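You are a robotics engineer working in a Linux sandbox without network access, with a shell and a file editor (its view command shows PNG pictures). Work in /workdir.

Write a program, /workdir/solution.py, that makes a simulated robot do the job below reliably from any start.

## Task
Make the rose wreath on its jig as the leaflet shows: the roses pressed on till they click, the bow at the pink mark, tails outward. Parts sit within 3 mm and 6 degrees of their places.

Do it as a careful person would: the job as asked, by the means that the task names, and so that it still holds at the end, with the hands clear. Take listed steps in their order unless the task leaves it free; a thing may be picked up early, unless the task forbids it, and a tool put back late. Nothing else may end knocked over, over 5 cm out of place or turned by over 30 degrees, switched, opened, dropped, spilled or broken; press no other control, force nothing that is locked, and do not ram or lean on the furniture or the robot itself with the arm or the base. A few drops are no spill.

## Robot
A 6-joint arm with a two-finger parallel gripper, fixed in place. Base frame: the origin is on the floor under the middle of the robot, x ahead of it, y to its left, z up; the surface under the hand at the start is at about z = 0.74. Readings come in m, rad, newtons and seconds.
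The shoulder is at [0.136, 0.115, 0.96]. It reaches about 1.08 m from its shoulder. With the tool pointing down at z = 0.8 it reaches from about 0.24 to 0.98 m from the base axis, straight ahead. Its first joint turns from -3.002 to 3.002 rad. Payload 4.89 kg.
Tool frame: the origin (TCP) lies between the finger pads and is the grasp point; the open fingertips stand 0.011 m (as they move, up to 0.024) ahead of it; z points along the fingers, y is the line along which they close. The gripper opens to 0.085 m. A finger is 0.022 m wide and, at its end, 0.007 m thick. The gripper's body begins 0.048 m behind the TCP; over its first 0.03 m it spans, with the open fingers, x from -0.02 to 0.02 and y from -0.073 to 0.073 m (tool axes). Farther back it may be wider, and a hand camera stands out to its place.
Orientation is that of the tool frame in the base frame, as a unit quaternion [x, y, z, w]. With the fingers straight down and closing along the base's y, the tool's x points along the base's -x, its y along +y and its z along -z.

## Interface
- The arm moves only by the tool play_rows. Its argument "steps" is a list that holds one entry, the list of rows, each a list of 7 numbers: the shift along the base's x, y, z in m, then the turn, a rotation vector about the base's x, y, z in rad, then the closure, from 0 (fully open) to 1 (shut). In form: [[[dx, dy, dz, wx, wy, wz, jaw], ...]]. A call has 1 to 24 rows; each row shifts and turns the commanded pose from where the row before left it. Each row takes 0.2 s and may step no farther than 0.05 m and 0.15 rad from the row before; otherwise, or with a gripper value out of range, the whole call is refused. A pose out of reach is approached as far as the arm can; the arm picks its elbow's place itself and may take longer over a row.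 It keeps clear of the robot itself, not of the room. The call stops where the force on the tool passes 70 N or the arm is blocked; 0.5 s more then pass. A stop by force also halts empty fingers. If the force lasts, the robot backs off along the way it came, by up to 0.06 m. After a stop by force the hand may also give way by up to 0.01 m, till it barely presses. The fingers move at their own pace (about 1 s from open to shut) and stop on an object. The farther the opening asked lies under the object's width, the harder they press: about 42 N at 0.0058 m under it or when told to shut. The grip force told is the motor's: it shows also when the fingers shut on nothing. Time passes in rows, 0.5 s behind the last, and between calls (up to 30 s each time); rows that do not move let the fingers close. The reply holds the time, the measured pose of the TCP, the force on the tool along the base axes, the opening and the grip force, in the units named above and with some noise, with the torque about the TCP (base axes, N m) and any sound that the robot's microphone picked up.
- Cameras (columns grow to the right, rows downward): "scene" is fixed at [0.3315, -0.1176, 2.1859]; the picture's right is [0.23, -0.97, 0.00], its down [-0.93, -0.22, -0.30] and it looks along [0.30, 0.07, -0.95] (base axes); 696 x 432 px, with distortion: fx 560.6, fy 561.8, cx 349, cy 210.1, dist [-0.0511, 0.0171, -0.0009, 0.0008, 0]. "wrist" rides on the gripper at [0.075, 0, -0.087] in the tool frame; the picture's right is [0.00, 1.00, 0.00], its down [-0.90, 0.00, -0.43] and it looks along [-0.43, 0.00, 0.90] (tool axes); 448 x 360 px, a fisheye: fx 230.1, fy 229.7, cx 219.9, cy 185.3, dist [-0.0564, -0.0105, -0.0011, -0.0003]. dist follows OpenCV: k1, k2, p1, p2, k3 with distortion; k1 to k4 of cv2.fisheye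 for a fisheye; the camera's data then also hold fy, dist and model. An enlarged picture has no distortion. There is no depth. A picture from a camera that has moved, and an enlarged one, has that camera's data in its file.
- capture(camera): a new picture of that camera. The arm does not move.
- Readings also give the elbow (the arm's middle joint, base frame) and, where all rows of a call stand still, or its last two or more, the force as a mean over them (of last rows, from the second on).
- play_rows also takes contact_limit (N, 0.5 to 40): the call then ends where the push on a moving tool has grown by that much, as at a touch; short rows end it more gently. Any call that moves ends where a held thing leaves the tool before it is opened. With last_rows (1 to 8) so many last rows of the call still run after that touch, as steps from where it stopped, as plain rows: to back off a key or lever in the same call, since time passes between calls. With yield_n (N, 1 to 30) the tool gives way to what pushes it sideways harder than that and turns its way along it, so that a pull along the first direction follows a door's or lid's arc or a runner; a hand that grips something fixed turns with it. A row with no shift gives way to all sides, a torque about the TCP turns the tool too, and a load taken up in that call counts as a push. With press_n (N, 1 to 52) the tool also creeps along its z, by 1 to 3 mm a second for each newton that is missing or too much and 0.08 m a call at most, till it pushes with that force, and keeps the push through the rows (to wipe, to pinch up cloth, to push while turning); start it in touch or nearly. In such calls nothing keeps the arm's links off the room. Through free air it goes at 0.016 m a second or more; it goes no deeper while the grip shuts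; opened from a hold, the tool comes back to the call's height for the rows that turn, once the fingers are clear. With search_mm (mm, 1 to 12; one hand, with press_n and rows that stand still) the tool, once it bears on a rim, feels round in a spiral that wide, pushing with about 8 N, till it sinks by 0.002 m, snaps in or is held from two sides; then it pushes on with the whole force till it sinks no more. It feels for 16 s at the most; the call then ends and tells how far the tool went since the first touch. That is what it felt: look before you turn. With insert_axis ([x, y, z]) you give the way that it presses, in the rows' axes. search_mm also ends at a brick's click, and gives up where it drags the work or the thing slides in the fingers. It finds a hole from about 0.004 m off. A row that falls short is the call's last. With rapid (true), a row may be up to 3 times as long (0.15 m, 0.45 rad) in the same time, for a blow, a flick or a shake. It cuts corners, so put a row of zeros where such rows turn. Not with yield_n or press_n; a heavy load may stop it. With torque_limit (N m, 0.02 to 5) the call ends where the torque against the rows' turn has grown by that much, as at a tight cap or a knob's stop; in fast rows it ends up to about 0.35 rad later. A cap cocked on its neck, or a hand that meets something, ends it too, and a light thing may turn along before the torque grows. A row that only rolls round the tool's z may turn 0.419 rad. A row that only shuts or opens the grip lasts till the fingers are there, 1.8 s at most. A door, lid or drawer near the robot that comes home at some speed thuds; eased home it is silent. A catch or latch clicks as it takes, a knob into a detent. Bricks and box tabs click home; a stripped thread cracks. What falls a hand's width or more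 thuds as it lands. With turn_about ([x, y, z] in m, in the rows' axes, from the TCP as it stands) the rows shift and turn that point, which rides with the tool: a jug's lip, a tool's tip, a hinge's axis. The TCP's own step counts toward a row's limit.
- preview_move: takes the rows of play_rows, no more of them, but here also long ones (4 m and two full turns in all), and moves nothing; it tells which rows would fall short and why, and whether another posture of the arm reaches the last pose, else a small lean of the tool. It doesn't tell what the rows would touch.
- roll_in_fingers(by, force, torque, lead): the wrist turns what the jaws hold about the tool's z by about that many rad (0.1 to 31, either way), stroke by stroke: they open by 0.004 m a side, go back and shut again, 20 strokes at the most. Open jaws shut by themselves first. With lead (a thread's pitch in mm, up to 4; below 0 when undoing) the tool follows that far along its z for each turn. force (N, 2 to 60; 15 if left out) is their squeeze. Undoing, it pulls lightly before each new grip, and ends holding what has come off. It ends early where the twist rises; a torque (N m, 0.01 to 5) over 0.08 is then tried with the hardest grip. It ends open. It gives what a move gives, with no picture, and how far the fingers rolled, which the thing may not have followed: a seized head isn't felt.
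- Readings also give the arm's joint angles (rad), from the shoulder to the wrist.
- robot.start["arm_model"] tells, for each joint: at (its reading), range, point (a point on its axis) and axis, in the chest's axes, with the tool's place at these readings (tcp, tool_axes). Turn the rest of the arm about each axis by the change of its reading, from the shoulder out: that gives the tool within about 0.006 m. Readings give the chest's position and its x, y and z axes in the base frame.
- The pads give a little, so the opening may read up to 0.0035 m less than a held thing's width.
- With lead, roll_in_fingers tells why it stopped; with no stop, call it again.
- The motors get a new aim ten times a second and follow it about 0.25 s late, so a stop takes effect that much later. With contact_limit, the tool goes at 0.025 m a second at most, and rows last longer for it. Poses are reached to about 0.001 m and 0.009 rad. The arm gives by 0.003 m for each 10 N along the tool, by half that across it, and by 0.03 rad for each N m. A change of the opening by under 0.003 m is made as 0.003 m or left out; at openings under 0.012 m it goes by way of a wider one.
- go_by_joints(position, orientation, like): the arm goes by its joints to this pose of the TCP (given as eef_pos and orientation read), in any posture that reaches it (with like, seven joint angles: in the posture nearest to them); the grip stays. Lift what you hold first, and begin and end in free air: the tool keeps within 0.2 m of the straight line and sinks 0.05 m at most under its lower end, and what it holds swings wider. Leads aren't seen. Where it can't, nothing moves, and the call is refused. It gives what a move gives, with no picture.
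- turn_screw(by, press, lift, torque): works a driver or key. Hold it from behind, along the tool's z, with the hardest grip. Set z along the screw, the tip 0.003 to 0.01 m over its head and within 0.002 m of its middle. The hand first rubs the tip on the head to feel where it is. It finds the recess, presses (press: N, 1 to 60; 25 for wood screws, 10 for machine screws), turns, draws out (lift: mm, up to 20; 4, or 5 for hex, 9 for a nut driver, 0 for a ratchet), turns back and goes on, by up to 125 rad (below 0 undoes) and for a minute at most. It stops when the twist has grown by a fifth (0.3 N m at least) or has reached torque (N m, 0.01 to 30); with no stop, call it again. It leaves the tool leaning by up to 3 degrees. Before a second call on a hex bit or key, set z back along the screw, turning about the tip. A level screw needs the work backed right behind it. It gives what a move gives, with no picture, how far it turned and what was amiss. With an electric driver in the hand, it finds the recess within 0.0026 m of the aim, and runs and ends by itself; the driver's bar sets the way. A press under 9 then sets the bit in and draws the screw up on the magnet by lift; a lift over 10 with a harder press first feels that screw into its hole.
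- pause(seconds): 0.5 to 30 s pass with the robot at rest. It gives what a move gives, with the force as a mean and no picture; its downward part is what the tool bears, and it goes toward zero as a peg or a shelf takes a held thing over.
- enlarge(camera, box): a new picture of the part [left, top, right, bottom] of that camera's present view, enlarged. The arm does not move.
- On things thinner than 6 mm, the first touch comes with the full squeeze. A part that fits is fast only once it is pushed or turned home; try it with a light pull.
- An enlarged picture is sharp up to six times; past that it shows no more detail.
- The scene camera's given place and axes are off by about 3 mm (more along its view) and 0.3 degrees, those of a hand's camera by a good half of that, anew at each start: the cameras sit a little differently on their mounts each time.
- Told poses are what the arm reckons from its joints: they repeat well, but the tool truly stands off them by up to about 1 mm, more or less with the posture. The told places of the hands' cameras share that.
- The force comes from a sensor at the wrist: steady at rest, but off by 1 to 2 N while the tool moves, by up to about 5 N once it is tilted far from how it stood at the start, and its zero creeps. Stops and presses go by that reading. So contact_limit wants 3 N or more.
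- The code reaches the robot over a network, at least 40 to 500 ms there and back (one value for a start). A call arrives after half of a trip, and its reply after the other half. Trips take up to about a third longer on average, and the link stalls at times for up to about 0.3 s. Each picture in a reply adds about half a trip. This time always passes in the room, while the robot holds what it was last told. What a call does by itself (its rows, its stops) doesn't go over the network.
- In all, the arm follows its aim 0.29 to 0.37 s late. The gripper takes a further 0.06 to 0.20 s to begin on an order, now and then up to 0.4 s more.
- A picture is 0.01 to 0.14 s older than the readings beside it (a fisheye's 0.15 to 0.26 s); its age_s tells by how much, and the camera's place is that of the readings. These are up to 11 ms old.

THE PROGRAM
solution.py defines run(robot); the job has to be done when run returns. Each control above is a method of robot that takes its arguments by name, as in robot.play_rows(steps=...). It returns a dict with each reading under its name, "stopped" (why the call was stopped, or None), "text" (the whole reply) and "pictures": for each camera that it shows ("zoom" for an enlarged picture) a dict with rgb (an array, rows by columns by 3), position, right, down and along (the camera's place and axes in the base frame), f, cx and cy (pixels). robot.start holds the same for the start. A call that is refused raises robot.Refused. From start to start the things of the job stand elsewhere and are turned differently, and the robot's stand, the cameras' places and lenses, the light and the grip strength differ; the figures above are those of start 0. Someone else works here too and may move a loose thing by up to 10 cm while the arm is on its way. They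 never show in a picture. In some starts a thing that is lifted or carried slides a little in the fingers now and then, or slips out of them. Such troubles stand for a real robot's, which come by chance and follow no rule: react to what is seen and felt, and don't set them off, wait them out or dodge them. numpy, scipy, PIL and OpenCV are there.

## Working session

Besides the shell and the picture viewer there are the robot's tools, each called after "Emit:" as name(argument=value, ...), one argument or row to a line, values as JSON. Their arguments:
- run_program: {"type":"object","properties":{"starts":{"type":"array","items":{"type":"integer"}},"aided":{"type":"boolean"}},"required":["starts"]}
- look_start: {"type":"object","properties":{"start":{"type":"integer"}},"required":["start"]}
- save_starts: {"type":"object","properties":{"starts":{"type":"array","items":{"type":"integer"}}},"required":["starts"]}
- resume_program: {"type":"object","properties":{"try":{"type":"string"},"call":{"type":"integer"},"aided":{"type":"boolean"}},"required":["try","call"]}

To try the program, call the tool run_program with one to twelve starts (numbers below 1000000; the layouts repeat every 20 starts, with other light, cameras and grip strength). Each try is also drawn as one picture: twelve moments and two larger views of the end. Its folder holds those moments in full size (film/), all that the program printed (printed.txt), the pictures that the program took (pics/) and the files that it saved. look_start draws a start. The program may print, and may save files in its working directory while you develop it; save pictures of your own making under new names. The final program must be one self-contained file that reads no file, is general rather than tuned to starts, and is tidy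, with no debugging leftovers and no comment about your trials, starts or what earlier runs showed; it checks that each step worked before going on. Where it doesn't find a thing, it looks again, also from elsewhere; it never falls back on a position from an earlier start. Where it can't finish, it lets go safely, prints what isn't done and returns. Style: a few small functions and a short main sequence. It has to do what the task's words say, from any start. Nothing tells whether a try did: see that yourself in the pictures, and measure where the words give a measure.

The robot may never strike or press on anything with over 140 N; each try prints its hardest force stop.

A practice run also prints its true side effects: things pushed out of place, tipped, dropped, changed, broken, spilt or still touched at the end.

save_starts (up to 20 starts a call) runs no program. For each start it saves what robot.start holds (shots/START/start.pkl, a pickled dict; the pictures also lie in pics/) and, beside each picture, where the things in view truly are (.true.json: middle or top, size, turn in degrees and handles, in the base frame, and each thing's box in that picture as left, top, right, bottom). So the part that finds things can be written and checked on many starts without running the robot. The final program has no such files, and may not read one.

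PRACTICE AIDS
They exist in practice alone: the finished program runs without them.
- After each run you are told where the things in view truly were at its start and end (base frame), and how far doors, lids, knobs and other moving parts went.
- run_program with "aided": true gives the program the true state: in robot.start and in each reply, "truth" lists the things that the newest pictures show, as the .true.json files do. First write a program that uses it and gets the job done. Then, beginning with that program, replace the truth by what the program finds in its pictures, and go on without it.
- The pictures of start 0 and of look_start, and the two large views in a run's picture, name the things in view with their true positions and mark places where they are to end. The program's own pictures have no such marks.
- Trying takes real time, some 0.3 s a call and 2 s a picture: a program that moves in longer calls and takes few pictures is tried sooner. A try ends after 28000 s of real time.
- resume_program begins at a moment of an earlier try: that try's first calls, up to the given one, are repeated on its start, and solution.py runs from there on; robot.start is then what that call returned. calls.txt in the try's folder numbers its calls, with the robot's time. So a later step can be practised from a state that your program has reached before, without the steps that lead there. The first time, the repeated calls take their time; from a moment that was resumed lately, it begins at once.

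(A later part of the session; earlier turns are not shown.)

Emit:
run_program(
  starts=[2,4,5,6,9,10,15,17,18,19],
  aided=true,
)

```text
start 2: the program ran to its end; ended at 139 s after 76 calls; force stops 0; side effects: none; picture: runs/007_start2/film.png
truly, at the start (base frame, m): dowelled boxwood arc middle [0.557, 0.222, 0.763], turned -129.0 degrees; plain boxwood arc middle [0.614, 0.052, 0.751], turned -88.0 degrees; dowelled boxwood arc middle [0.592, -0.147, 0.763], turned -38.0 degrees; plain boxwood arc middle [0.78, -0.24, 0.751], turned 5.0 degrees; leaf collar middle [0.987, 0.336, 0.746], turned -29.0 degrees; leaf collar middle [0.766, 0.284, 0.746], turned 10.0 degrees; leaf collar middle [0.896, -0.226, 0.746], turned -14.0 degrees; leaf collar middle [1.085, -0.279, 0.746], turned 112.0 degrees; berry pick middle [0.78, 0.407, 0.756], turned 37.0 degrees; berry pick middle [0.824, 0.339, 0.756], turned -78.0 degrees; bow pick middle [0.93, -0.465, 0.773], turned -64.0 degrees; rose head middle [0.647, 0.476, 0.761], turned -26.0 degrees; rose head middle [0.889, 0.185, 0.761], turned 108.0 degrees; rose head middle [0.735, -0.4, 0.761], turned -74.0 degrees; rose head middle [0.625, -0.387, 0.761], turned -49.0 degrees
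truly, at the end (base frame, m): dowelled boxwood arc middle [0.557, 0.222, 0.763], turned -129.0 degrees; plain boxwood arc middle [0.614, 0.052, 0.751], turned -88.0 degrees; dowelled boxwood arc middle [0.592, -0.147, 0.763], turned -38.0 degrees; plain boxwood arc middle [0.78, -0.24, 0.751], turned 5.0 degrees; leaf collar middle [0.987, 0.336, 0.746], turned -29.0 degrees; leaf collar middle [0.766, 0.284, 0.746], turned 10.0 degrees; leaf collar middle [0.896, -0.226, 0.746], turned -14.0 degrees; leaf collar middle [1.085, -0.279, 0.746], turned 112.0 degrees; berry pick middle [0.78, 0.407, 0.756], turned 37.0 degrees; berry pick middle [0.824, 0.339, 0.756], turned -78.0 degrees; bow pick middle [0.93, -0.465, 0.773], turned -64.0 degrees; rose head middle [0.647, 0.476, 0.761], turned -26.0 degrees; rose head middle [0.889, 0.185, 0.761], turned 108.0 degrees; rose head middle [0.735, -0.4, 0.761], turned -74.0 degrees; rose head middle [0.625, -0.387, 0.761], turned -49.0 degrees; berry block middle [0.9, 0.432, 0.754], turned -90.0 degrees

start 4: the program ran to its end; ended at 125 s after 74 calls; force stops 0; side effects: none; picture: runs/007_start4/film.png
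truly, at the start (base frame, m): dowelled boxwood arc middle [0.535, 0.113, 0.763], turned 120.0 degrees; plain boxwood arc middle [0.716, 0.198, 0.751], turned 0.0 degrees; dowelled boxwood arc middle [0.562, -0.248, 0.763], turned 74.0 degrees; plain boxwood arc middle [0.743, -0.337, 0.751], turned 2.0 degrees; leaf collar middle [0.872, 0.104, 0.746], turned -97.0 degrees; leaf collar middle [1.002, 0.276, 0.746], turned -11.0 degrees; leaf collar middle [0.861, -0.304, 0.746], turned -25.0 degrees; leaf collar middle [0.914, -0.437, 0.746], turned 18.0 degrees; berry pick middle [0.972, 0.177, 0.756], turned 101.0 degrees; berry pick middle [0.817, 0.199, 0.756], turned 24.0 degrees; bow pick middle [0.643, -0.402, 0.753], turned 50.0 degrees; rose head middle [0.661, 0.378, 0.761], turned -21.0 degrees; rose head middle [0.553, 0.314, 0.761], turned 67.0 degrees; rose head middle [0.675, -0.498, 0.761], turned 76.0 degrees; rose head middle [0.471, -0.36, 0.761], turned 61.0 degrees
truly, at the end (base frame, m): dowelled boxwood arc middle [0.535, 0.113, 0.763], turned 120.0 degrees; plain boxwood arc middle [0.716, 0.198, 0.751], turned 0.0 degrees; dowelled boxwood arc middle [0.562, -0.248, 0.763], turned 74.0 degrees; plain boxwood arc middle [0.743, -0.337, 0.751], turned 2.0 degrees; leaf collar middle [0.872, 0.104, 0.746], turned -97.0 degrees; leaf collar middle [1.002, 0.276, 0.746], turned -11.0 degrees; leaf collar middle [0.861, -0.304, 0.746], turned -25.0 degrees; leaf collar middle [0.914, -0.437, 0.746], turned 18.0 degrees; berry pick middle [0.972, 0.177, 0.756], turned 101.0 degrees; berry pick middle [0.817, 0.199, 0.756], turned 24.0 degrees; bow pick middle [0.643, -0.402, 0.753], turned 50.0 degrees; rose head middle [0.661, 0.378,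 0.761], turned -21.0 degrees; rose head middle [0.553, 0.314, 0.761], turned 67.0 degrees; rose head middle [0.675, -0.498, 0.761], turned 76.0 degrees; rose head middle [0.471, -0.36, 0.761], turned 61.0 degrees; berry block middle [0.85, 0.332, 0.754], turned -90.0 degrees

start 5: the program ran to its end; ended at 147 s after 77 calls; force stops 0; side effects: none; picture: runs/007_start5/film.png
truly, at the start (base frame, m): dowelled boxwood arc middle [0.453, 0.125, 0.763], turned 77.0 degrees; plain boxwood arc middle [0.728, 0.175, 0.751], turned -15.0 degrees; dowelled boxwood arc middle [0.539, -0.105, 0.763], turned -162.0 degrees; plain boxwood arc middle [0.725, -0.372, 0.751], turned 10.0 degrees; leaf collar middle [0.848, 0.076, 0.746], turned -79.0 degrees; leaf collar middle [0.965, 0.211, 0.746], turned 35.0 degrees; leaf collar middle [0.844, -0.269, 0.746], turned 69.0 degrees; leaf collar middle [0.998, -0.415, 0.746], turned 107.0 degrees; berry pick middle [0.954, 0.307, 0.756], turned -71.0 degrees; berry pick middle [0.723, 0.412, 0.756], turned -110.0 degrees; bow pick middle [0.916, -0.552, 0.773], turned -126.0 degrees; rose head middle [0.603, 0.22, 0.761], turned -10.0 degrees; rose head middle [0.67, 0.339, 0.761], turned -177.0 degrees; rose head middle [0.575, -0.379, 0.761], turned -77.0 degrees; rose head middle [0.772, -0.547, 0.761], turned -161.0 degrees
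truly, at the end (base frame, m): dowelled boxwood arc middle [0.453, 0.125, 0.763], turned 77.0 degrees; plain boxwood arc middle [0.728, 0.175, 0.751], turned -15.0 degrees; dowelled boxwood arc middle [0.539, -0.105, 0.763], turned -162.0 degrees; plain boxwood arc middle [0.725, -0.372, 0.751], turned 10.0 degrees; leaf collar middle [0.848, 0.076, 0.746], turned -79.0 degrees; leaf collar middle [0.965, 0.211, 0.746], turned 35.0 degrees; leaf collar middle [0.844, -0.269, 0.746], turned 69.0 degrees; leaf collar middle [0.998, -0.415, 0.746], turned 107.0 degrees; berry pick middle [0.954, 0.307, 0.756], turned -71.0 degrees; berry pick middle [0.723, 0.412, 0.756], turned -110.0 degrees; bow pick middle [0.916, -0.552, 0.773], turned -126.0 degrees; rose head middle [0.603, 0.22, 0.761], turned -10.0 degrees; rose head middle [0.67, 0.339, 0.761], turned -177.0 degrees; rose head middle [0.575, -0.379, 0.761], turned -77.0 degrees; rose head middle [0.772, -0.547, 0.761], turned -161.0 degrees; berry block middle [0.85, 0.332, 0.754], turned -90.0 degrees

start 6: the program ran to its end; ended at 138 s after 76 calls; force stops 0; side effects: none; picture: runs/007_start6/film.png
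truly, at the start (base frame, m): dowelled boxwood arc middle [0.585, 0.157, 0.763], turned 48.0 degrees; plain boxwood arc middle [0.789, 0.319, 0.751], turned 5.0 degrees; dowelled boxwood arc middle [0.654, -0.23, 0.763], turned -10.0 degrees; plain boxwood arc middle [0.799, -0.219, 0.751], turned 3.0 degrees; leaf collar middle [0.903, 0.251, 0.746], turned -104.0 degrees; leaf collar middle [0.9, 0.37, 0.746], turned -92.0 degrees; leaf collar middle [0.906, -0.159, 0.746], turned -1.0 degrees; leaf collar middle [0.92, -0.284, 0.746], turned -8.0 degrees; berry pick middle [0.967, 0.495, 0.756], turned 80.0 degrees; berry pick middle [0.614, 0.481, 0.756], turned 72.0 degrees; bow pick middle [1.042, -0.293, 0.753], turned 36.0 degrees; rose head middle [0.584, 0.4, 0.761], turned -149.0 degrees; rose head middle [0.732, 0.518, 0.761], turned 22.0 degrees; rose head middle [0.635, -0.043, 0.761], turned -42.0 degrees; rose head middle [0.693, -0.405, 0.761], turned -179.0 degrees
truly, at the end (base frame, m): dowelled boxwood arc middle [0.585, 0.157, 0.763], turned 48.0 degrees; plain boxwood arc middle [0.789, 0.319, 0.751], turned 5.0 degrees; dowelled boxwood arc middle [0.654, -0.23, 0.763], turned -10.0 degrees; plain boxwood arc middle [0.799, -0.219, 0.751], turned 3.0 degrees; leaf collar middle [0.903, 0.251, 0.746], turned -104.0 degrees; leaf collar middle [0.9, 0.37, 0.746], turned -92.0 degrees; leaf collar middle [0.906, -0.159, 0.746], turned -1.0 degrees; leaf collar middle [0.92, -0.284, 0.746], turned -8.0 degrees; berry pick middle [0.614, 0.481, 0.756], turned 72.0 degrees; bow pick middle [1.029, -0.404, 0.759], turned 15.0 degrees; rose head middle [0.584, 0.4, 0.761], turned -149.0 degrees; rose head middle [0.732, 0.518, 0.761], turned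 22.0 degrees; rose head middle [0.635, -0.043, 0.761], turned -42.0 degrees; rose head middle [0.693, -0.405, 0.761], turned -179.0 degrees; berry block middle [0.887, 0.524, 0.754], turned -109.0 degrees; leaflet middle [1.08, 0.068, 0.873], turned -91.0 degrees

start 9: the program ran to its end; ended at 136 s after 74 calls; force stops 0; side effects: none; picture: runs/007_start9/film.png
truly, at the start (base frame, m): dowelled boxwood arc middle [0.554, 0.441, 0.763], turned -96.0 degrees; plain boxwood arc middle [0.503, 0.22, 0.751], turned -61.0 degrees; dowelled boxwood arc middle [0.649, -0.058, 0.763], turned -6.0 degrees; plain boxwood arc middle [0.746, -0.062, 0.751], turned 0.0 degrees; leaf collar middle [0.841, 0.408, 0.746], turned -100.0 degrees; leaf collar middle [0.766, 0.532, 0.746], turned -6.0 degrees; leaf collar middle [0.981, -0.077, 0.746], turned 151.0 degrees; leaf collar middle [0.856, -0.136, 0.746], turned 63.0 degrees; berry pick middle [0.954, 0.481, 0.756], turned 22.0 degrees; berry pick middle [0.556, 0.641, 0.756], turned -2.0 degrees; bow pick middle [0.606, -0.225, 0.753], turned 14.0 degrees; rose head middle [0.719, 0.654, 0.761], turned -62.0 degrees; rose head middle [0.747, 0.397, 0.761], turned 78.0 degrees; rose head middle [0.989, -0.239, 0.761], turned 178.0 degrees; rose head middle [0.515, -0.007, 0.761], turned 173.0 degrees
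truly, at the end (base frame, m): dowelled boxwood arc middle [0.554, 0.441, 0.763], turned -96.0 degrees; plain boxwood arc middle [0.503, 0.22, 0.751], turned -61.0 degrees; dowelled boxwood arc middle [0.649, -0.058, 0.763], turned -6.0 degrees; plain boxwood arc middle [0.746, -0.062, 0.751], turned 0.0 degrees; leaf collar middle [0.841, 0.408, 0.746], turned -100.0 degrees; leaf collar middle [0.766, 0.532, 0.746], turned -6.0 degrees; leaf collar middle [0.981, -0.077, 0.746], turned 151.0 degrees; leaf collar middle [0.856, -0.136, 0.746], turned 63.0 degrees; berry pick middle [0.954, 0.481, 0.756], turned 22.0 degrees; berry pick middle [0.556, 0.641, 0.756], turned -2.0 degrees; bow pick middle [0.606, -0.225, 0.753], turned 14.0 degrees; rose head middle [0.719, 0.654, 0.761], turned -62.0 degrees; rose head middle [0.747, 0.397, 0.761], turned 78.0 degrees; rose head middle [0.989, -0.239, 0.761], turned 178.0 degrees; rose head middle [0.515, -0.007, 0.761], turned 173.0 degrees; berry block middle [0.902, 0.565, 0.754], turned -122.0 degrees

start 10: the program ran to its end; ended at 140 s after 74 calls; force stops 0; side effects: none; picture: runs/007_start10/film.png
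truly, at the start (base frame, m): dowelled boxwood arc middle [0.557, 0.1, 0.763], turned -141.0 degrees; plain boxwood arc middle [0.716, 0.202, 0.751], turned -12.0 degrees; dowelled boxwood arc middle [0.505, -0.114, 0.763], turned 131.0 degrees; plain boxwood arc middle [0.73, -0.339, 0.751], turned -7.0 degrees; leaf collar middle [0.842, 0.123, 0.746], turned -178.0 degrees; leaf collar middle [0.721, 0.429, 0.746], turned 98.0 degrees; leaf collar middle [0.844, -0.237, 0.746], turned -29.0 degrees; leaf collar middle [0.874, -0.387, 0.746], turned -85.0 degrees; berry pick middle [0.748, 0.347, 0.756], turned 82.0 degrees; berry pick middle [0.743, 0.373, 0.765], turned -18.0 degrees; bow pick middle [0.623, -0.519, 0.753], turned 77.0 degrees; rose head middle [0.536, 0.287, 0.761], turned -116.0 degrees; rose head middle [0.561, 0.413, 0.761], turned 23.0 degrees; rose head middle [0.5, -0.475, 0.761], turned -37.0 degrees; rose head middle [0.616, -0.251, 0.761], turned -144.0 degrees
truly, at the end (base frame, m): dowelled boxwood arc middle [0.557, 0.1, 0.763], turned -141.0 degrees; plain boxwood arc middle [0.716, 0.202, 0.751], turned -12.0 degrees; dowelled boxwood arc middle [0.505, -0.114, 0.763], turned 131.0 degrees; plain boxwood arc middle [0.73, -0.339, 0.751], turned -7.0 degrees; leaf collar middle [0.842, 0.123, 0.746], turned -178.0 degrees; leaf collar middle [0.721, 0.429, 0.746], turned 98.0 degrees; leaf collar middle [0.844, -0.237, 0.746], turned -29.0 degrees; leaf collar middle [0.874, -0.387, 0.746], turned -85.0 degrees; berry pick middle [0.748, 0.347, 0.756], turned 82.0 degrees; berry pick middle [0.743, 0.373, 0.765], turned -18.0 degrees; bow pick middle [0.623, -0.519, 0.753], turned 77.0 degrees; rose head middle [0.536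, 0.287, 0.761], turned -116.0 degrees; rose head middle [0.561, 0.413, 0.761], turned 23.0 degrees; rose head middle [0.5, -0.475, 0.761], turned -37.0 degrees; rose head middle [0.616, -0.251, 0.761], turned -144.0 degrees; berry block middle [0.85, 0.382, 0.754], turned -90.0 degrees

start 15: the program ran to its end; ended at 160 s after 75 calls; force stops 0; side effects: none; picture: runs/007_start15/film.png
truly, at the start (base frame, m): dowelled boxwood arc middle [0.45, -0.26, 0.763], turned 16.0 degrees; plain boxwood arc middle [0.756, -0.225, 0.751], turned -17.0 degrees; dowelled boxwood arc middle [0.388, -0.446, 0.763], turned 51.0 degrees; plain boxwood arc middle [0.415, -0.643, 0.751], turned -46.0 degrees; leaf collar middle [0.794, -0.378, 0.746], turned -142.0 degrees; leaf collar middle [0.872, -0.299, 0.746], turned 51.0 degrees; leaf collar middle [0.497, -0.754, 0.746], turned -134.0 degrees; leaf collar middle [0.568, -0.902, 0.746], turned 32.0 degrees; berry pick middle [0.878, -0.02, 0.756], turned -43.0 degrees; berry pick middle [1.028, -0.361, 0.756], turned 172.0 degrees; bow pick middle [0.224, -0.57, 0.753], turned 87.0 degrees; rose head middle [0.612, -0.023, 0.761], turned 19.0 degrees; rose head middle [0.752, -0.036, 0.761], turned -41.0 degrees; rose head middle [0.316, -0.772, 0.761], turned -88.0 degrees; rose head middle [0.274, -0.342, 0.761], turned 8.0 degrees; berry block middle [0.977, -0.224, 0.754], turned -135.0 degrees
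truly, at the end (base frame, m): plain boxwood arc middle [0.756, -0.225, 0.751], turned -17.0 degrees; dowelled boxwood arc middle [0.388, -0.446, 0.763], turned 51.0 degrees; plain boxwood arc middle [0.415, -0.643, 0.751], turned -46.0 degrees; leaf collar middle [0.794, -0.378, 0.746], turned -142.0 degrees; leaf collar middle [0.872, -0.299, 0.746], turned 51.0 degrees; leaf collar middle [0.497, -0.754, 0.746], turned -134.0 degrees; leaf collar middle [0.568, -0.902, 0.746], turned 32.0 degrees; berry pick middle [0.878, -0.02, 0.756], turned -43.0 degrees; berry pick middle [1.028, -0.361, 0.756], turned 172.0 degrees; bow pick middle [0.224, -0.57, 0.753], turned 87.0 degrees; rose head middle [0.612, -0.023, 0.761], turned 19.0 degrees; rose head middle [0.752, -0.036, 0.761], turned -41.0 degrees; rose head middle [0.316, -0.772, 0.761], turned -88.0 degrees; rose head middle [0.274, -0.342, 0.761], turned 8.0 degrees; berry block middle [0.977, -0.224, 0.754], turned -135.0 degrees; leaflet middle [0.795, -0.657, 0.873], turned -136.0 degrees

start 17: the program ran to its end; ended at 172 s after 75 calls; force stops 0; side effects: none; picture: runs/007_start17/film.png
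truly, at the start (base frame, m): dowelled boxwood arc middle [0.536, -0.039, 0.763], turned -33.0 degrees; plain boxwood arc middle [0.561, 0.341, 0.751], turned -87.0 degrees; dowelled boxwood arc middle [0.531, -0.278, 0.763], turned 43.0 degrees; plain boxwood arc middle [0.703, -0.242, 0.751], turned -8.0 degrees; leaf collar middle [0.76, 0.217, 0.746], turned -159.0 degrees; leaf collar middle [0.988, 0.443, 0.746], turned 47.0 degrees; leaf collar middle [0.825, -0.177, 0.746], turned 158.0 degrees; leaf collar middle [0.891, -0.346, 0.746], turned 11.0 degrees; berry pick middle [0.978, 0.231, 0.756], turned 40.0 degrees; berry pick middle [0.68, 0.512, 0.756], turned 4.0 degrees; bow pick middle [1.012, -0.313, 0.753], turned 117.0 degrees; rose head middle [0.639, 0.188, 0.761], turned -119.0 degrees; rose head middle [0.871, 0.308, 0.761], turned 168.0 degrees; rose head middle [0.46, -0.482, 0.761], turned -45.0 degrees; rose head middle [0.776, -0.44, 0.761], turned -111.0 degrees
truly, at the end (base frame, m): dowelled boxwood arc middle [0.536, -0.039, 0.763], turned -33.0 degrees; plain boxwood arc middle [0.561, 0.341, 0.751], turned -87.0 degrees; dowelled boxwood arc middle [0.531, -0.278, 0.763], turned 43.0 degrees; plain boxwood arc middle [0.703, -0.242, 0.751], turned -8.0 degrees; leaf collar middle [0.76, 0.217, 0.746], turned -159.0 degrees; leaf collar middle [0.988, 0.443, 0.746], turned 47.0 degrees; leaf collar middle [0.825, -0.177, 0.746], turned 158.0 degrees; leaf collar middle [0.891, -0.346, 0.746], turned 11.0 degrees; berry pick middle [0.978, 0.231, 0.756], turned 40.0 degrees; berry pick middle [0.68, 0.512, 0.756], turned 4.0 degrees; bow pick middle [1.012, -0.313, 0.753], turned 117.0 degrees; rose head middle [0.639, 0.188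, 0.761], turned -119.0 degrees; rose head middle [0.871, 0.308, 0.761], turned 168.0 degrees; rose head middle [0.46, -0.482, 0.761], turned -45.0 degrees; rose head middle [0.776, -0.44, 0.761], turned -111.0 degrees; leaflet middle [1.03, -0.014, 0.873], turned -90.0 degrees

start 18: the program ran to its end; ended at 140 s after 74 calls; force stops 0; side effects: none; picture: runs/007_start18/film.png
truly, at the start (base frame, m): dowelled boxwood arc middle [0.639, -0.242, 0.763], turned -31.0 degrees; plain boxwood arc middle [0.784, -0.264, 0.751], turned -44.0 degrees; dowelled boxwood arc middle [0.422, -0.327, 0.763], turned 169.0 degrees; plain boxwood arc middle [0.271, -0.559, 0.751], turned -100.0 degrees; leaf collar middle [0.843, -0.366, 0.746], turned -127.0 degrees; leaf collar middle [1.005, -0.416, 0.746], turned -10.0 degrees; leaf collar middle [0.459, -0.636, 0.746], turned -133.0 degrees; leaf collar middle [0.119, -0.609, 0.746], turned -47.0 degrees; berry pick middle [0.861, -0.031, 0.756], turned -128.0 degrees; berry pick middle [0.878, -0.321, 0.756], turned -107.0 degrees; bow pick middle [0.494, -0.747, 0.753], turned -60.0 degrees; rose head middle [0.895, -0.154, 0.761], turned 74.0 degrees; rose head middle [0.602, -0.037, 0.761], turned -103.0 degrees; rose head middle [0.226, -0.811, 0.761], turned -113.0 degrees; rose head middle [0.597, -0.843, 0.761], turned 41.0 degrees
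truly, at the end (base frame, m): dowelled boxwood arc middle [0.639, -0.242, 0.763], turned -31.0 degrees; plain boxwood arc middle [0.784, -0.264, 0.751], turned -44.0 degrees; dowelled boxwood arc middle [0.422, -0.327, 0.763], turned 169.0 degrees; plain boxwood arc middle [0.271, -0.559, 0.751], turned -100.0 degrees; leaf collar middle [0.843, -0.366, 0.746], turned -127.0 degrees; leaf collar middle [1.005, -0.416, 0.746], turned -10.0 degrees; leaf collar middle [0.459, -0.636, 0.746], turned -133.0 degrees; leaf collar middle [0.119, -0.609, 0.746], turned -47.0 degrees; berry pick middle [0.861, -0.031, 0.756], turned -128.0 degrees; berry pick middle [0.878, -0.321, 0.756], turned -107.0 degrees; bow pick middle [0.494, -0.747, 0.753], turned -60.0 degrees; rose head middle [0.895, -0.154, 0.761], turned 74.0 degrees; rose head middle [0.226, -0.811, 0.761], turned -113.0 degrees; rose head middle [0.597, -0.843, 0.761], turned 41.0 degrees; berry block middle [0.977, -0.224, 0.754], turned -135.0 degrees; leaflet middle [0.809, -0.643, 0.873], turned -135.0 degrees

start 19: the program ran to its end; ended at 126 s after 74 calls; force stops 0; side effects: none; picture: runs/007_start19/film.png
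truly, at the start (base frame, m): dowelled boxwood arc middle [0.521, 0.159, 0.763], turned -72.0 degrees; plain boxwood arc middle [0.707, 0.204, 0.751], turned 20.0 degrees; dowelled boxwood arc middle [0.47, -0.073, 0.763], turned -5.0 degrees; plain boxwood arc middle [0.444, -0.36, 0.751], turned -30.0 degrees; leaf collar middle [0.584, 0.0, 0.746], turned -119.0 degrees; leaf collar middle [0.883, 0.266, 0.746], turned 95.0 degrees; leaf collar middle [0.757, -0.247, 0.746], turned 5.0 degrees; leaf collar middle [0.77, -0.376, 0.746], turned -22.0 degrees; berry pick middle [0.842, 0.159, 0.756], turned -130.0 degrees; berry pick middle [0.853, 0.399, 0.756], turned -41.0 degrees; bow pick middle [0.593, -0.205, 0.753], turned -89.0 degrees; rose head middle [0.569, 0.273, 0.761], turned -96.0 degrees; rose head middle [0.616, 0.43, 0.761], turned 151.0 degrees; rose head middle [0.664, -0.457, 0.761], turned 121.0 degrees; rose head middle [0.782, -0.512, 0.761], turned -22.0 degrees
truly, at the end (base frame, m): dowelled boxwood arc middle [0.521, 0.159, 0.763], turned -72.0 degrees; plain boxwood arc middle [0.707, 0.204, 0.751], turned 20.0 degrees; dowelled boxwood arc middle [0.47, -0.073, 0.763], turned -5.0 degrees; plain boxwood arc middle [0.444, -0.36, 0.751], turned -30.0 degrees; leaf collar middle [0.584, 0.0, 0.746], turned -119.0 degrees; leaf collar middle [0.883, 0.266, 0.746], turned 95.0 degrees; leaf collar middle [0.757, -0.247, 0.746], turned 5.0 degrees; leaf collar middle [0.77, -0.376, 0.746], turned -22.0 degrees; berry pick middle [0.842, 0.159, 0.756], turned -130.0 degrees; berry pick middle [0.853, 0.399, 0.756], turned -41.0 degrees; bow pick middle [0.593, -0.205, 0.753], turned -89.0 degrees; rose head middle [0.569, 0.273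, 0.761], turned -96.0 degrees; rose head middle [0.616, 0.43, 0.761], turned 151.0 degrees; rose head middle [0.664, -0.457, 0.761], turned 121.0 degrees; rose head middle [0.782, -0.512, 0.761], turned -22.0 degrees; berry block middle [0.928, 0.379, 0.754], turned -108.0 degrees
```

```bash
cd /workdir && ls && cat src/10_core.py
```

```text
dev
pics
runs
shots
solution.py
src
start0
"""Builds the rose wreath on its jig.

Everything is reckoned in the jig's frame: origin under the middle of the disc, x away from
the pink mark, y to the left, z up from the floor. Poses are 4 x 4 matrices, lengths metres.
"""
from dataclasses import dataclass, field

import cv2
import numpy as np
from scipy import ndimage
from scipy.optimize import least_squares
from scipy.spatial.transform import Rotation

# The workplace.
TABLE, JIG_TOP, JIG_RADIUS = 0.74, 0.752, 0.127
TABLE_X, TABLE_Y = (-0.44, 0.36), (-0.53, 0.53)
BACK_WALL, LEFT_WALL, COUNTER_Y, COUNTER_TOP = 0.367, 0.537, -0.55, 0.97
LEAFLET_FOOT, LEAFLET_HEAD, LEAFLET_HALF = np.array([0.172, 0, TABLE]), np.array([0.365, 0, 1.005]), 0.21
MARK = np.array([[-0.057, 0, 0], [-0.0207, -0.02, 0], [-0.0207, 0.02, 0]])

# The robot.
UPPER_ARM, FOREARM, SIDE_STEP, WRIST_LINK, HAND_LENGTH = 0.425, 0.392, 0.134, 0.1, 0.242
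JOINT_LOW = np.array([-2.9, -1.5, 0.12, -1.0, 0.35, -2.97])
JOINT_HIGH = np.array([2.9, 1.85, 2.75, 4.2, 2.8, 2.97])
FULL_OPENING = 0.0853
CAMERA_PITCH = 0.4444
X, Y, Z = np.eye(3)


class Trouble(Exception):
    """A step did not go as planned."""


# ---------------------------------------------------------------- geometry

def shift(*offset):
    pose = np.eye(4)
    pose[:3, 3] = np.ravel(offset)
    return pose


def turn(axis, angle=1.0):
    pose = np.eye(4)
    pose[:3, :3] = cv2.Rodrigues(np.asarray(axis, float) * angle)[0]
    return pose


def inverse(pose):
    return np.linalg.inv(pose)


def apply(pose, points):
    return np.asarray(points) @ pose[:3, :3].T + pose[:3, 3]


def unit(vector):
    return vector / np.linalg.norm(vector, axis=-1, keepdims=True)


def wrap(angle, period=2 * np.pi):
    return (angle + period / 2) % period - period / 2


def heading(vector):
    return np.arctan2(vector[1], vector[0])


def polar(radius, angle, z=0.0):
    return np.stack(np.broadcast_arrays(radius * np.cos(angle), radius * np.sin(angle), z), -1)


def nudge(step):
    """The pose of a shift and a rotation vector, six numbers."""
    return shift(step[:3]) @ turn(step[3:6])


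def difference(start, end):
    """The shift and rotation vector that lead from one pose to another."""
    return np.r_[end[:3, 3] - start[:3, 3], Rotation.from_matrix(end[:3, :3] @ start[:3, :3].T).as_rotvec()]


def advance(pose, step):
    result = turn(step[3:]) @ pose
    result[:3, 3] = pose[:3, 3] + step[:3]
    return result


def hand_pose(point, yaw, lean=0.0, roll=0.0):
    """Fingers down with the camera trailing the heading yaw, leant to point ahead, rolled to point left."""
    return shift(point) @ turn(Z, yaw) @ turn(X, roll) @ turn(Y, np.pi - lean)


# ---------------------------------------------------------------- kinematics and clearance

def chain(base, q):
    """The tool's pose and the joints' places (shoulder, elbow, three of the wrist) at angles q."""
    ahead, left = polar(1, q[0]), polar(1, q[0] + np.pi / 2)
    elbow = UPPER_ARM * (ahead * np.sin(q[1]) + Z * np.cos(q[1]))
    wrist1 = elbow + FOREARM * (ahead * np.sin(q[1] + q[2]) + Z * np.cos(q[1] + q[2]))
    pitch = q[1] + q[2] - q[3]
    link = ahead * np.cos(pitch) - Z * np.sin(pitch)
    wrist2 = wrist1 + SIDE_STEP * left
    wrist3 = wrist2 + WRIST_LINK * link
    along = np.cross(left, link) * np.sin(q[4]) + left * np.cos(q[4])
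    tool = shift(wrist3 + HAND_LENGTH * along)
    tool[:3, :3] = np.c_[-link, np.cross(link, along), along]
    places = [SIDE_STEP * left, elbow + SIDE_STEP * left, elbow, wrist1, wrist2, wrist3]
    return base @ tool @ turn(Z, q[5]), apply(base, places)


def solve(base, pose):
    """The joint angles, elbow up, that give the tool this pose; None if it is out of reach."""
    tool = inverse(base) @ pose
    along = tool[:3, 2]
    wrist3 = tool[:3, 3] - HAND_LENGTH * along
    if np.hypot(*wrist3[:2]) < 2 * SIDE_STEP:
        return None
    pan = heading(wrist3) - np.arcsin(SIDE_STEP / np.hypot(*wrist3[:2]))
    ahead, left = polar(1, pan), polar(1, pan + np.pi / 2)
    link = unit(np.cross(along, left))
    wrist1 = wrist3 - WRIST_LINK * link
    out, up = wrist1 @ ahead, wrist1[2]
    bend = (out ** 2 + up ** 2 - UPPER_ARM ** 2 - FOREARM ** 2) / (2 * UPPER_ARM * FOREARM)
    if abs(bend) > 1:
        return None
    elbow = np.arccos(bend)
    lift = np.arctan2(out, up) - np.arctan2(FOREARM * np.sin(elbow), UPPER_ARM + FOREARM * bend)
    q = np.array([pan, lift, elbow, lift + elbow - np.arctan2(-link[2], link @ ahead), np.arccos(along @ left),
                  np.arctan2(tool[:3, 0] @ np.cross(link, along), -tool[:3, 0] @ link)])
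    return q if np.all((q > JOINT_LOW) & (q < JOINT_HIGH)) else None


def fingertip(opening):
    """How far the fingertips stand ahead of the TCP."""
    return np.sqrt(0.0572 ** 2 - (opening / 2 - 0.006) ** 2) - 0.0332


def hand_balls(opening):
    """Balls (x, y, z, radius) in the tool's frame that cover the hand."""
    tip, half = fingertip(opening), opening / 2
    balls = [[0.085, 0, -0.104, 0.023], [0.055, 0, -0.118, 0.015], [-0.046, 0, -0.097, 0.016],
             [-0.046, 0, -0.125, 0.016], [0, 0, -0.075, 0.03], [0, 0, -0.11, 0.042], [0, 0, -0.15, 0.042],
             [0, 0, -0.19, 0.042]]
    for side in (-1, 1):
        balls += [[x, side * (half + 0.0037), tip - back, 0.0037]
                  for x in (-0.0075, 0, 0.0075) for back in (0.0037, 0.012)]
        balls += [[x, side * (half + 0.006), tip - 0.024, 0.007] for x in (-0.005, 0.005)]
        balls += [[0, side * (half + 0.012), tip - 0.045, 0.016], [0, side * (0.046 + half / 4), -0.07, 0.02]]
    return np.array(balls)


def arm_balls(places):
    """Balls that cover the arm's links, from the joints' places."""
    shoulder, outer_elbow, elbow, wrist1, wrist2, wrist3 = places
    runs = [(shoulder, outer_elbow, 4, 0.07), (elbow, wrist1, 7, 0.055), (wrist1, wrist2, 3, 0.055),
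            (wrist2, wrist3, 3, 0.055), (wrist1, wrist1 - 0.2 * (wrist2 - wrist1), 2, 0.05)]
    return np.vstack([np.c_[np.linspace(a, b, n), np.full(n, radius)] for a, b, n, radius in runs])


def outside(*overshoots):
    """The distance to a box-like body, from how far a point lies beyond each of its faces."""
    over = np.stack(np.broadcast_arrays(*overshoots))
    return np.linalg.norm(np.maximum(over, 0), axis=0) + np.minimum(over.max(0), 0)


def room_gap(balls, leaflet_y):
    """The least distance of the balls from the walls, the counter and the leaflet."""
    x, y, z, radius = balls.T
    face = np.cross(LEAFLET_HEAD - LEAFLET_FOOT, Y)
    leaflet = outside((balls[:, :3] - LEAFLET_FOOT) @ unit(face), abs(y - leaflet_y.mean()) - np.ptp(leaflet_y) / 2)
    gaps = [BACK_WALL - x, LEFT_WALL - y, outside(y - COUNTER_Y, z - COUNTER_TOP), leaflet]
    return (np.min(gaps, 0) - radius).min()


def things_gap(balls, posts):
    """The least distance of the balls from upright cylinders (x, y, top, radius)."""
    if not len(posts):
        return np.inf
    apart = np.linalg.norm(balls[:, None, :2] - posts[:, :2], axis=-1) - posts[:, 3]
    return (outside(apart, balls[:, 2:3] - posts[:, 2]) - balls[:, 3:]).min()


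# ---------------------------------------------------------------- pictures

class Picture:
    """A picture and the pose of its camera (x right, y down, z along)."""

    def __init__(self, data, pose):
        self.data, self.pose, self.eye = data, pose, pose[:3, 3]
        self.rgb = data["rgb"].astype(np.float32)
        self.focal = np.array([data["f"], data.get("fy", data["f"])])
        self.middle = np.array([data["cx"], data["cy"]])

    def project(self, points):
        local = (np.asarray(points) - self.eye) @ self.pose[:3, :3]
        flat = local[..., :2] / np.maximum(local[..., 2:], 1e-4)
        if "dist" in self.data:
            k, radius = self.data["dist"], np.linalg.norm(flat, axis=-1, keepdims=True) + 1e-9
            bent = np.arctan(radius) if self.data["model"] == "fisheye" else radius
            flat = flat * bent * (1 + k[0] * bent ** 2 + k[1] * bent ** 4) / radius
        return flat * self.focal + self.middle

    def rays(self, pixels):
        """The lines of sight through pixels of an enlarged picture."""
        flat = (np.asarray(pixels) - self.middle) / self.focal
        return unit(np.concatenate([flat, np.ones_like(flat[..., :1])], -1) @ self.pose[:3, :3].T)

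    def on_plane(self, pixels, point, normal=Z):
        rays = self.rays(pixels)
        return self.eye + rays * ((point - self.eye) @ normal / (rays @ normal))[..., None]

    def sample(self, points, layer=None):
        """The colours (or a layer's values) seen at a two-dimensional array of points; 0 out of view."""
        pixels = np.clip(self.project(points), -9, 2000).astype(np.float32)
        return cv2.remap(self.rgb if layer is None else layer, pixels[..., 0], pixels[..., 1], cv2.INTER_LINEAR)


def grid(pose, half, step):
    """A raster of points in the xy plane of a pose."""
    half = np.broadcast_to(half, 2)
    x, y = np.meshgrid(*(np.arange(-round(h / step), round(h / step) + 1) * step for h in half), indexing="ij")
    return apply(pose, np.stack([x, y, 0 * x], -1))


def told_pose(data):
    pose = shift(data["position"])
    pose[:3, :3] = Rotation.from_matrix(np.c_[data["right"], data["down"], data["along"]]).as_matrix()
    return pose


# ---------------------------------------------------------------- the arm

class Arm:
    """Moves the robot and takes its pictures, in the jig's frame."""

    NOMINAL_MOUNT = shift(0.075, 0, -0.0865) @ turn(Y, -CAMERA_PITCH) @ turn(Z, np.pi / 2)

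    def __init__(self, robot):
        self.robot, self.reading = robot, robot.start
        self.to_jig = np.eye(4)
        self.mount = self.NOMINAL_MOUNT
        self.aim, self.opening = self.tool, FULL_OPENING
        self.leaflet_y = np.array([-0.27, 0.27])
        self.lens = robot.start["pictures"]["wrist"]
        self.camera_bias = shift(self.lens["position"] - (self.tool @ self.mount)[:3, 3])
        self.shoulder = shift(np.add(robot.start["chest position"], robot.start["arm_model"]["point"][0]))

    @property
    def tool(self):
        pose = shift(self.reading["eef_pos"])
        pose[:3, :3] = Rotation.from_quat(self.reading["orientation"]).as_matrix()
        return self.to_jig @ pose

    @property
    def base(self):
        return self.to_jig @ self.shoulder

    def reframe(self, jig):
        """Takes the jig's pose, given in the present frame, as the new frame."""
        self.to_jig, self.aim = inverse(jig) @ self.to_jig, inverse(jig) @ self.aim

    @property
    def force(self):
        return self.to_jig[:3, :3] @ self.reading["wrist_force"]

    def gap(self, pose, opening=FULL_OPENING, posts=(), floor=TABLE, q=None):
        """How far the robot stays from everything at this pose; below zero where it can't stand so."""
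        q = solve(self.base, pose) if q is None else q
        if q is None:
            return -1.0
        balls = hand_balls(opening)
        balls = np.vstack([np.c_[apply(pose, balls[:, :3]), balls[:, 3]], arm_balls(chain(self.base, q)[1])])
        if (balls[:, 2] - balls[:, 3]).min() < floor:
            return -1.0
        return min(room_gap(balls, self.leaflet_y), things_gap(balls, posts))

    def follow(self, poses, rest=0, **options):
        """Plays one row for each pose, then rows at rest. Tells why it stopped early, or None."""
        rotate = self.to_jig[:3, :3].T
        closure = float(np.clip(1 - self.opening / FULL_OPENING, 0, 1))
        steps = [difference(a, b) for a, b in zip([self.aim, *poses], poses)] + [np.zeros(6)] * rest
        rows = [[*map(float, rotate @ step[:3]), *map(float, rotate @ step[3:]), closure] for step in steps]
        for first in range(0, len(rows), 24):
            self.reading = self.robot.play_rows(steps=[rows[first:first + 24]], **options)
            if self.reading["stopped"]:
                break
        self.aim = poses[-1] if len(poses) else self.aim
        lag = difference(self.aim, self.tool)
        if self.reading["stopped"] or np.linalg.norm(lag[:3]) > 0.002 or np.linalg.norm(lag[3:]) > 0.016:
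            self.aim = self.tool
        return self.reading["stopped"]

    def line(self, goal, pace=0.03, rest=0, **options):
        """Moves straight to a pose, at most pace metres a row."""
        step = difference(self.aim, goal)
        count = int(max(np.linalg.norm(step[:3]) / pace, np.linalg.norm(step[3:]) / 0.12)) + 1
        return self.follow([advance(self.aim, step * (k + 1) / count) for k in range(count)], rest, **options)

    def settle(self, goal, point=np.zeros(3)):
        """Trims the arm's aim till a point of the tool stands right over its place in the goal pose."""
        for _ in range(5):
            miss = apply(goal, point) - apply(self.tool, point)
            twist = difference(self.tool, goal)[3:]
            twist *= np.abs(twist) > 0.007
            if np.hypot(*miss[:2]) < 0.00045 and not twist.any():
                break
            self.line(advance(self.aim, 0.7 * np.r_[miss, twist]))
        self.aim = goal

    def sweep(self, start, end):
        """The joint angles and poses, one for each row, of an even turn of the joints."""
        count = int(np.abs(end - start).max() / 0.13) + 2
        while True:
            angles = np.linspace(start, end, count + 1)
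            poses = [chain(self.base, q)[0] for q in angles]
            steps = np.array([difference(a, b) for a, b in zip(poses, poses[1:])])
            if np.linalg.norm(steps[:, :3], axis=1).max() < 0.043 and np.linalg.norm(steps[:, 3:], axis=1).max() < 0.135:
                return angles[1:], poses[1:]
            count += 1 + count // 8

    def travel(self, goal, floor=0.84, rest=2):
        """Goes through free air to a pose, round the room and above floor."""
        start, end = np.delete(self.reading["joint angles"], 2), solve(self.base, goal)
        if end is None:
            raise Trouble("a pose is out of reach")
        start = start if solve(self.base, self.aim) is None else solve(self.base, self.aim)
        ends = [chain(self.base, q)[0] for q in (start, end)]
        floor = min(floor, *(self.lowest(pose) - 0.004 for pose in ends))
        margin = min(0.025, *(self.gap(pose, self.opening, q=q) - 0.004 for pose, q in zip(ends, (start, end))))
        for stops in self.detours(start, end):
            legs = [self.sweep(a, b) for a, b in zip([start, *stops], [*stops, end])]
            angles, poses = (np.concatenate(part) for part in zip(*legs))
            if all(self.gap(pose, self.opening, floor=floor, q=q) > margin for q, pose in zip(angles, poses)):
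                if self.follow(list(poses), rest):
                    raise Trouble("the arm was stopped on its way")
                return
        raise Trouble("there is no clear way to a pose")

    def detours(self, start, end):
        """Lists of stops between two postures: none, then ever farther in over the table."""
        yield []
        hub = solve(self.base, hand_pose([-0.1, 0, 1.0], heading(-self.base[:2, 3])))
        for first, second in ((0.15, 0.15), (0.35, 0.35), (0, 0.6), (0.6, 0), (0.6, 0.6), (1, 1)):
            yield [np.r_[(q + share * (hub - q))[:5], q[5]] for q, share in ((start, first), (end, second))]

    def lowest(self, pose):
        balls = hand_balls(self.opening)
        return (apply(pose, balls[:, :3])[:, 2] - balls[:, 3]).min()

    def grip(self, opening):
        """Drives the jaws to an opening and tells the one they reach."""
        self.opening = opening
        self.follow([], rest=3)
        return self.reading["opening"]

    def picture(self, data):
        """Wraps a wrist picture, with the camera placed by the measured mount."""
        tool = self.to_jig @ inverse(self.camera_bias) @ told_pose(data) @ inverse(self.NOMINAL_MOUNT)
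        picture = Picture(data, tool @ self.mount)
        picture.tool = tool
        return picture

    def look(self, point, radius):
        """An enlarged wrist picture of a ball round a point."""
        lens = Picture(self.lens, self.tool @ self.mount)
        local = apply(inverse(lens.pose), point)
        sight = unit(local)
        across = unit(np.cross(Y, sight))
        rim = local + radius * polar(1, np.arange(8) * np.pi / 4) @ [across, np.cross(sight, across), sight]
        flat = rim[:, :2] / np.maximum(rim[:, 2:], 0.02)
        corners = [[[x, y, 1] for x in (flat[:, 0].min(), flat[:, 0].max())] for y in (flat[:, 1].min(), flat[:, 1].max())]
        pixels = lens.project(apply(lens.pose, corners))
        size = self.lens["rgb"].shape[1::-1]
        low = np.clip([pixels[:, 0, 0].max(), pixels[0, :, 1].max()], 0, np.subtract(size, 20))
        high = np.clip([pixels[:, 1, 0].min(), pixels[1, :, 1].min()], low + 20, size)
        box = [int(round(value)) for value in (*low, *high)]
        return self.picture(self.robot.enlarge(camera="wrist", box=box)["pictures"]["zoom"])

    def view_poses(self, point, distance):
        """Poses from which the camera sees a point, each with its line of sight."""
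        for slant in (0.0, 0.2, 0.4, 0.6, 0.8):
            for yaw in np.arange(12) * np.pi / 6:
                for lean in (slant, slant - 0.35):
                    sight = polar(np.sin(slant), yaw, -np.cos(slant))
                    pose = hand_pose(point - distance * sight, yaw, lean) @ shift(-self.mount[:3, 3])
                    yield pose, sight

    def view(self, point, radius, distance=0.22, want=-Z):
        """Goes where the camera sees a point along about the wanted line of sight, and looks."""
        roll = self.reading["joint angles"][6]
        options = []
        for pose, sight in self.view_poses(np.asarray(point), distance):
            q = solve(self.base, pose)
            if q is not None and q[2] > 0.3:
                askew = np.arccos(min((pose @ self.mount)[:3, 2] @ sight, 1)) * radius / distance
                options.append((np.arccos(min(sight @ want, 1)) + askew + 0.04 * (abs(q[5] - roll) + abs(q[5])), pose))
        for _, pose in sorted(options, key=lambda option: option[0]):
            if self.gap(pose, floor=0.82) > 0.025:
                self.travel(pose)
                return self.look(point, radius)
        raise Trouble("there is no place to look from")
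```

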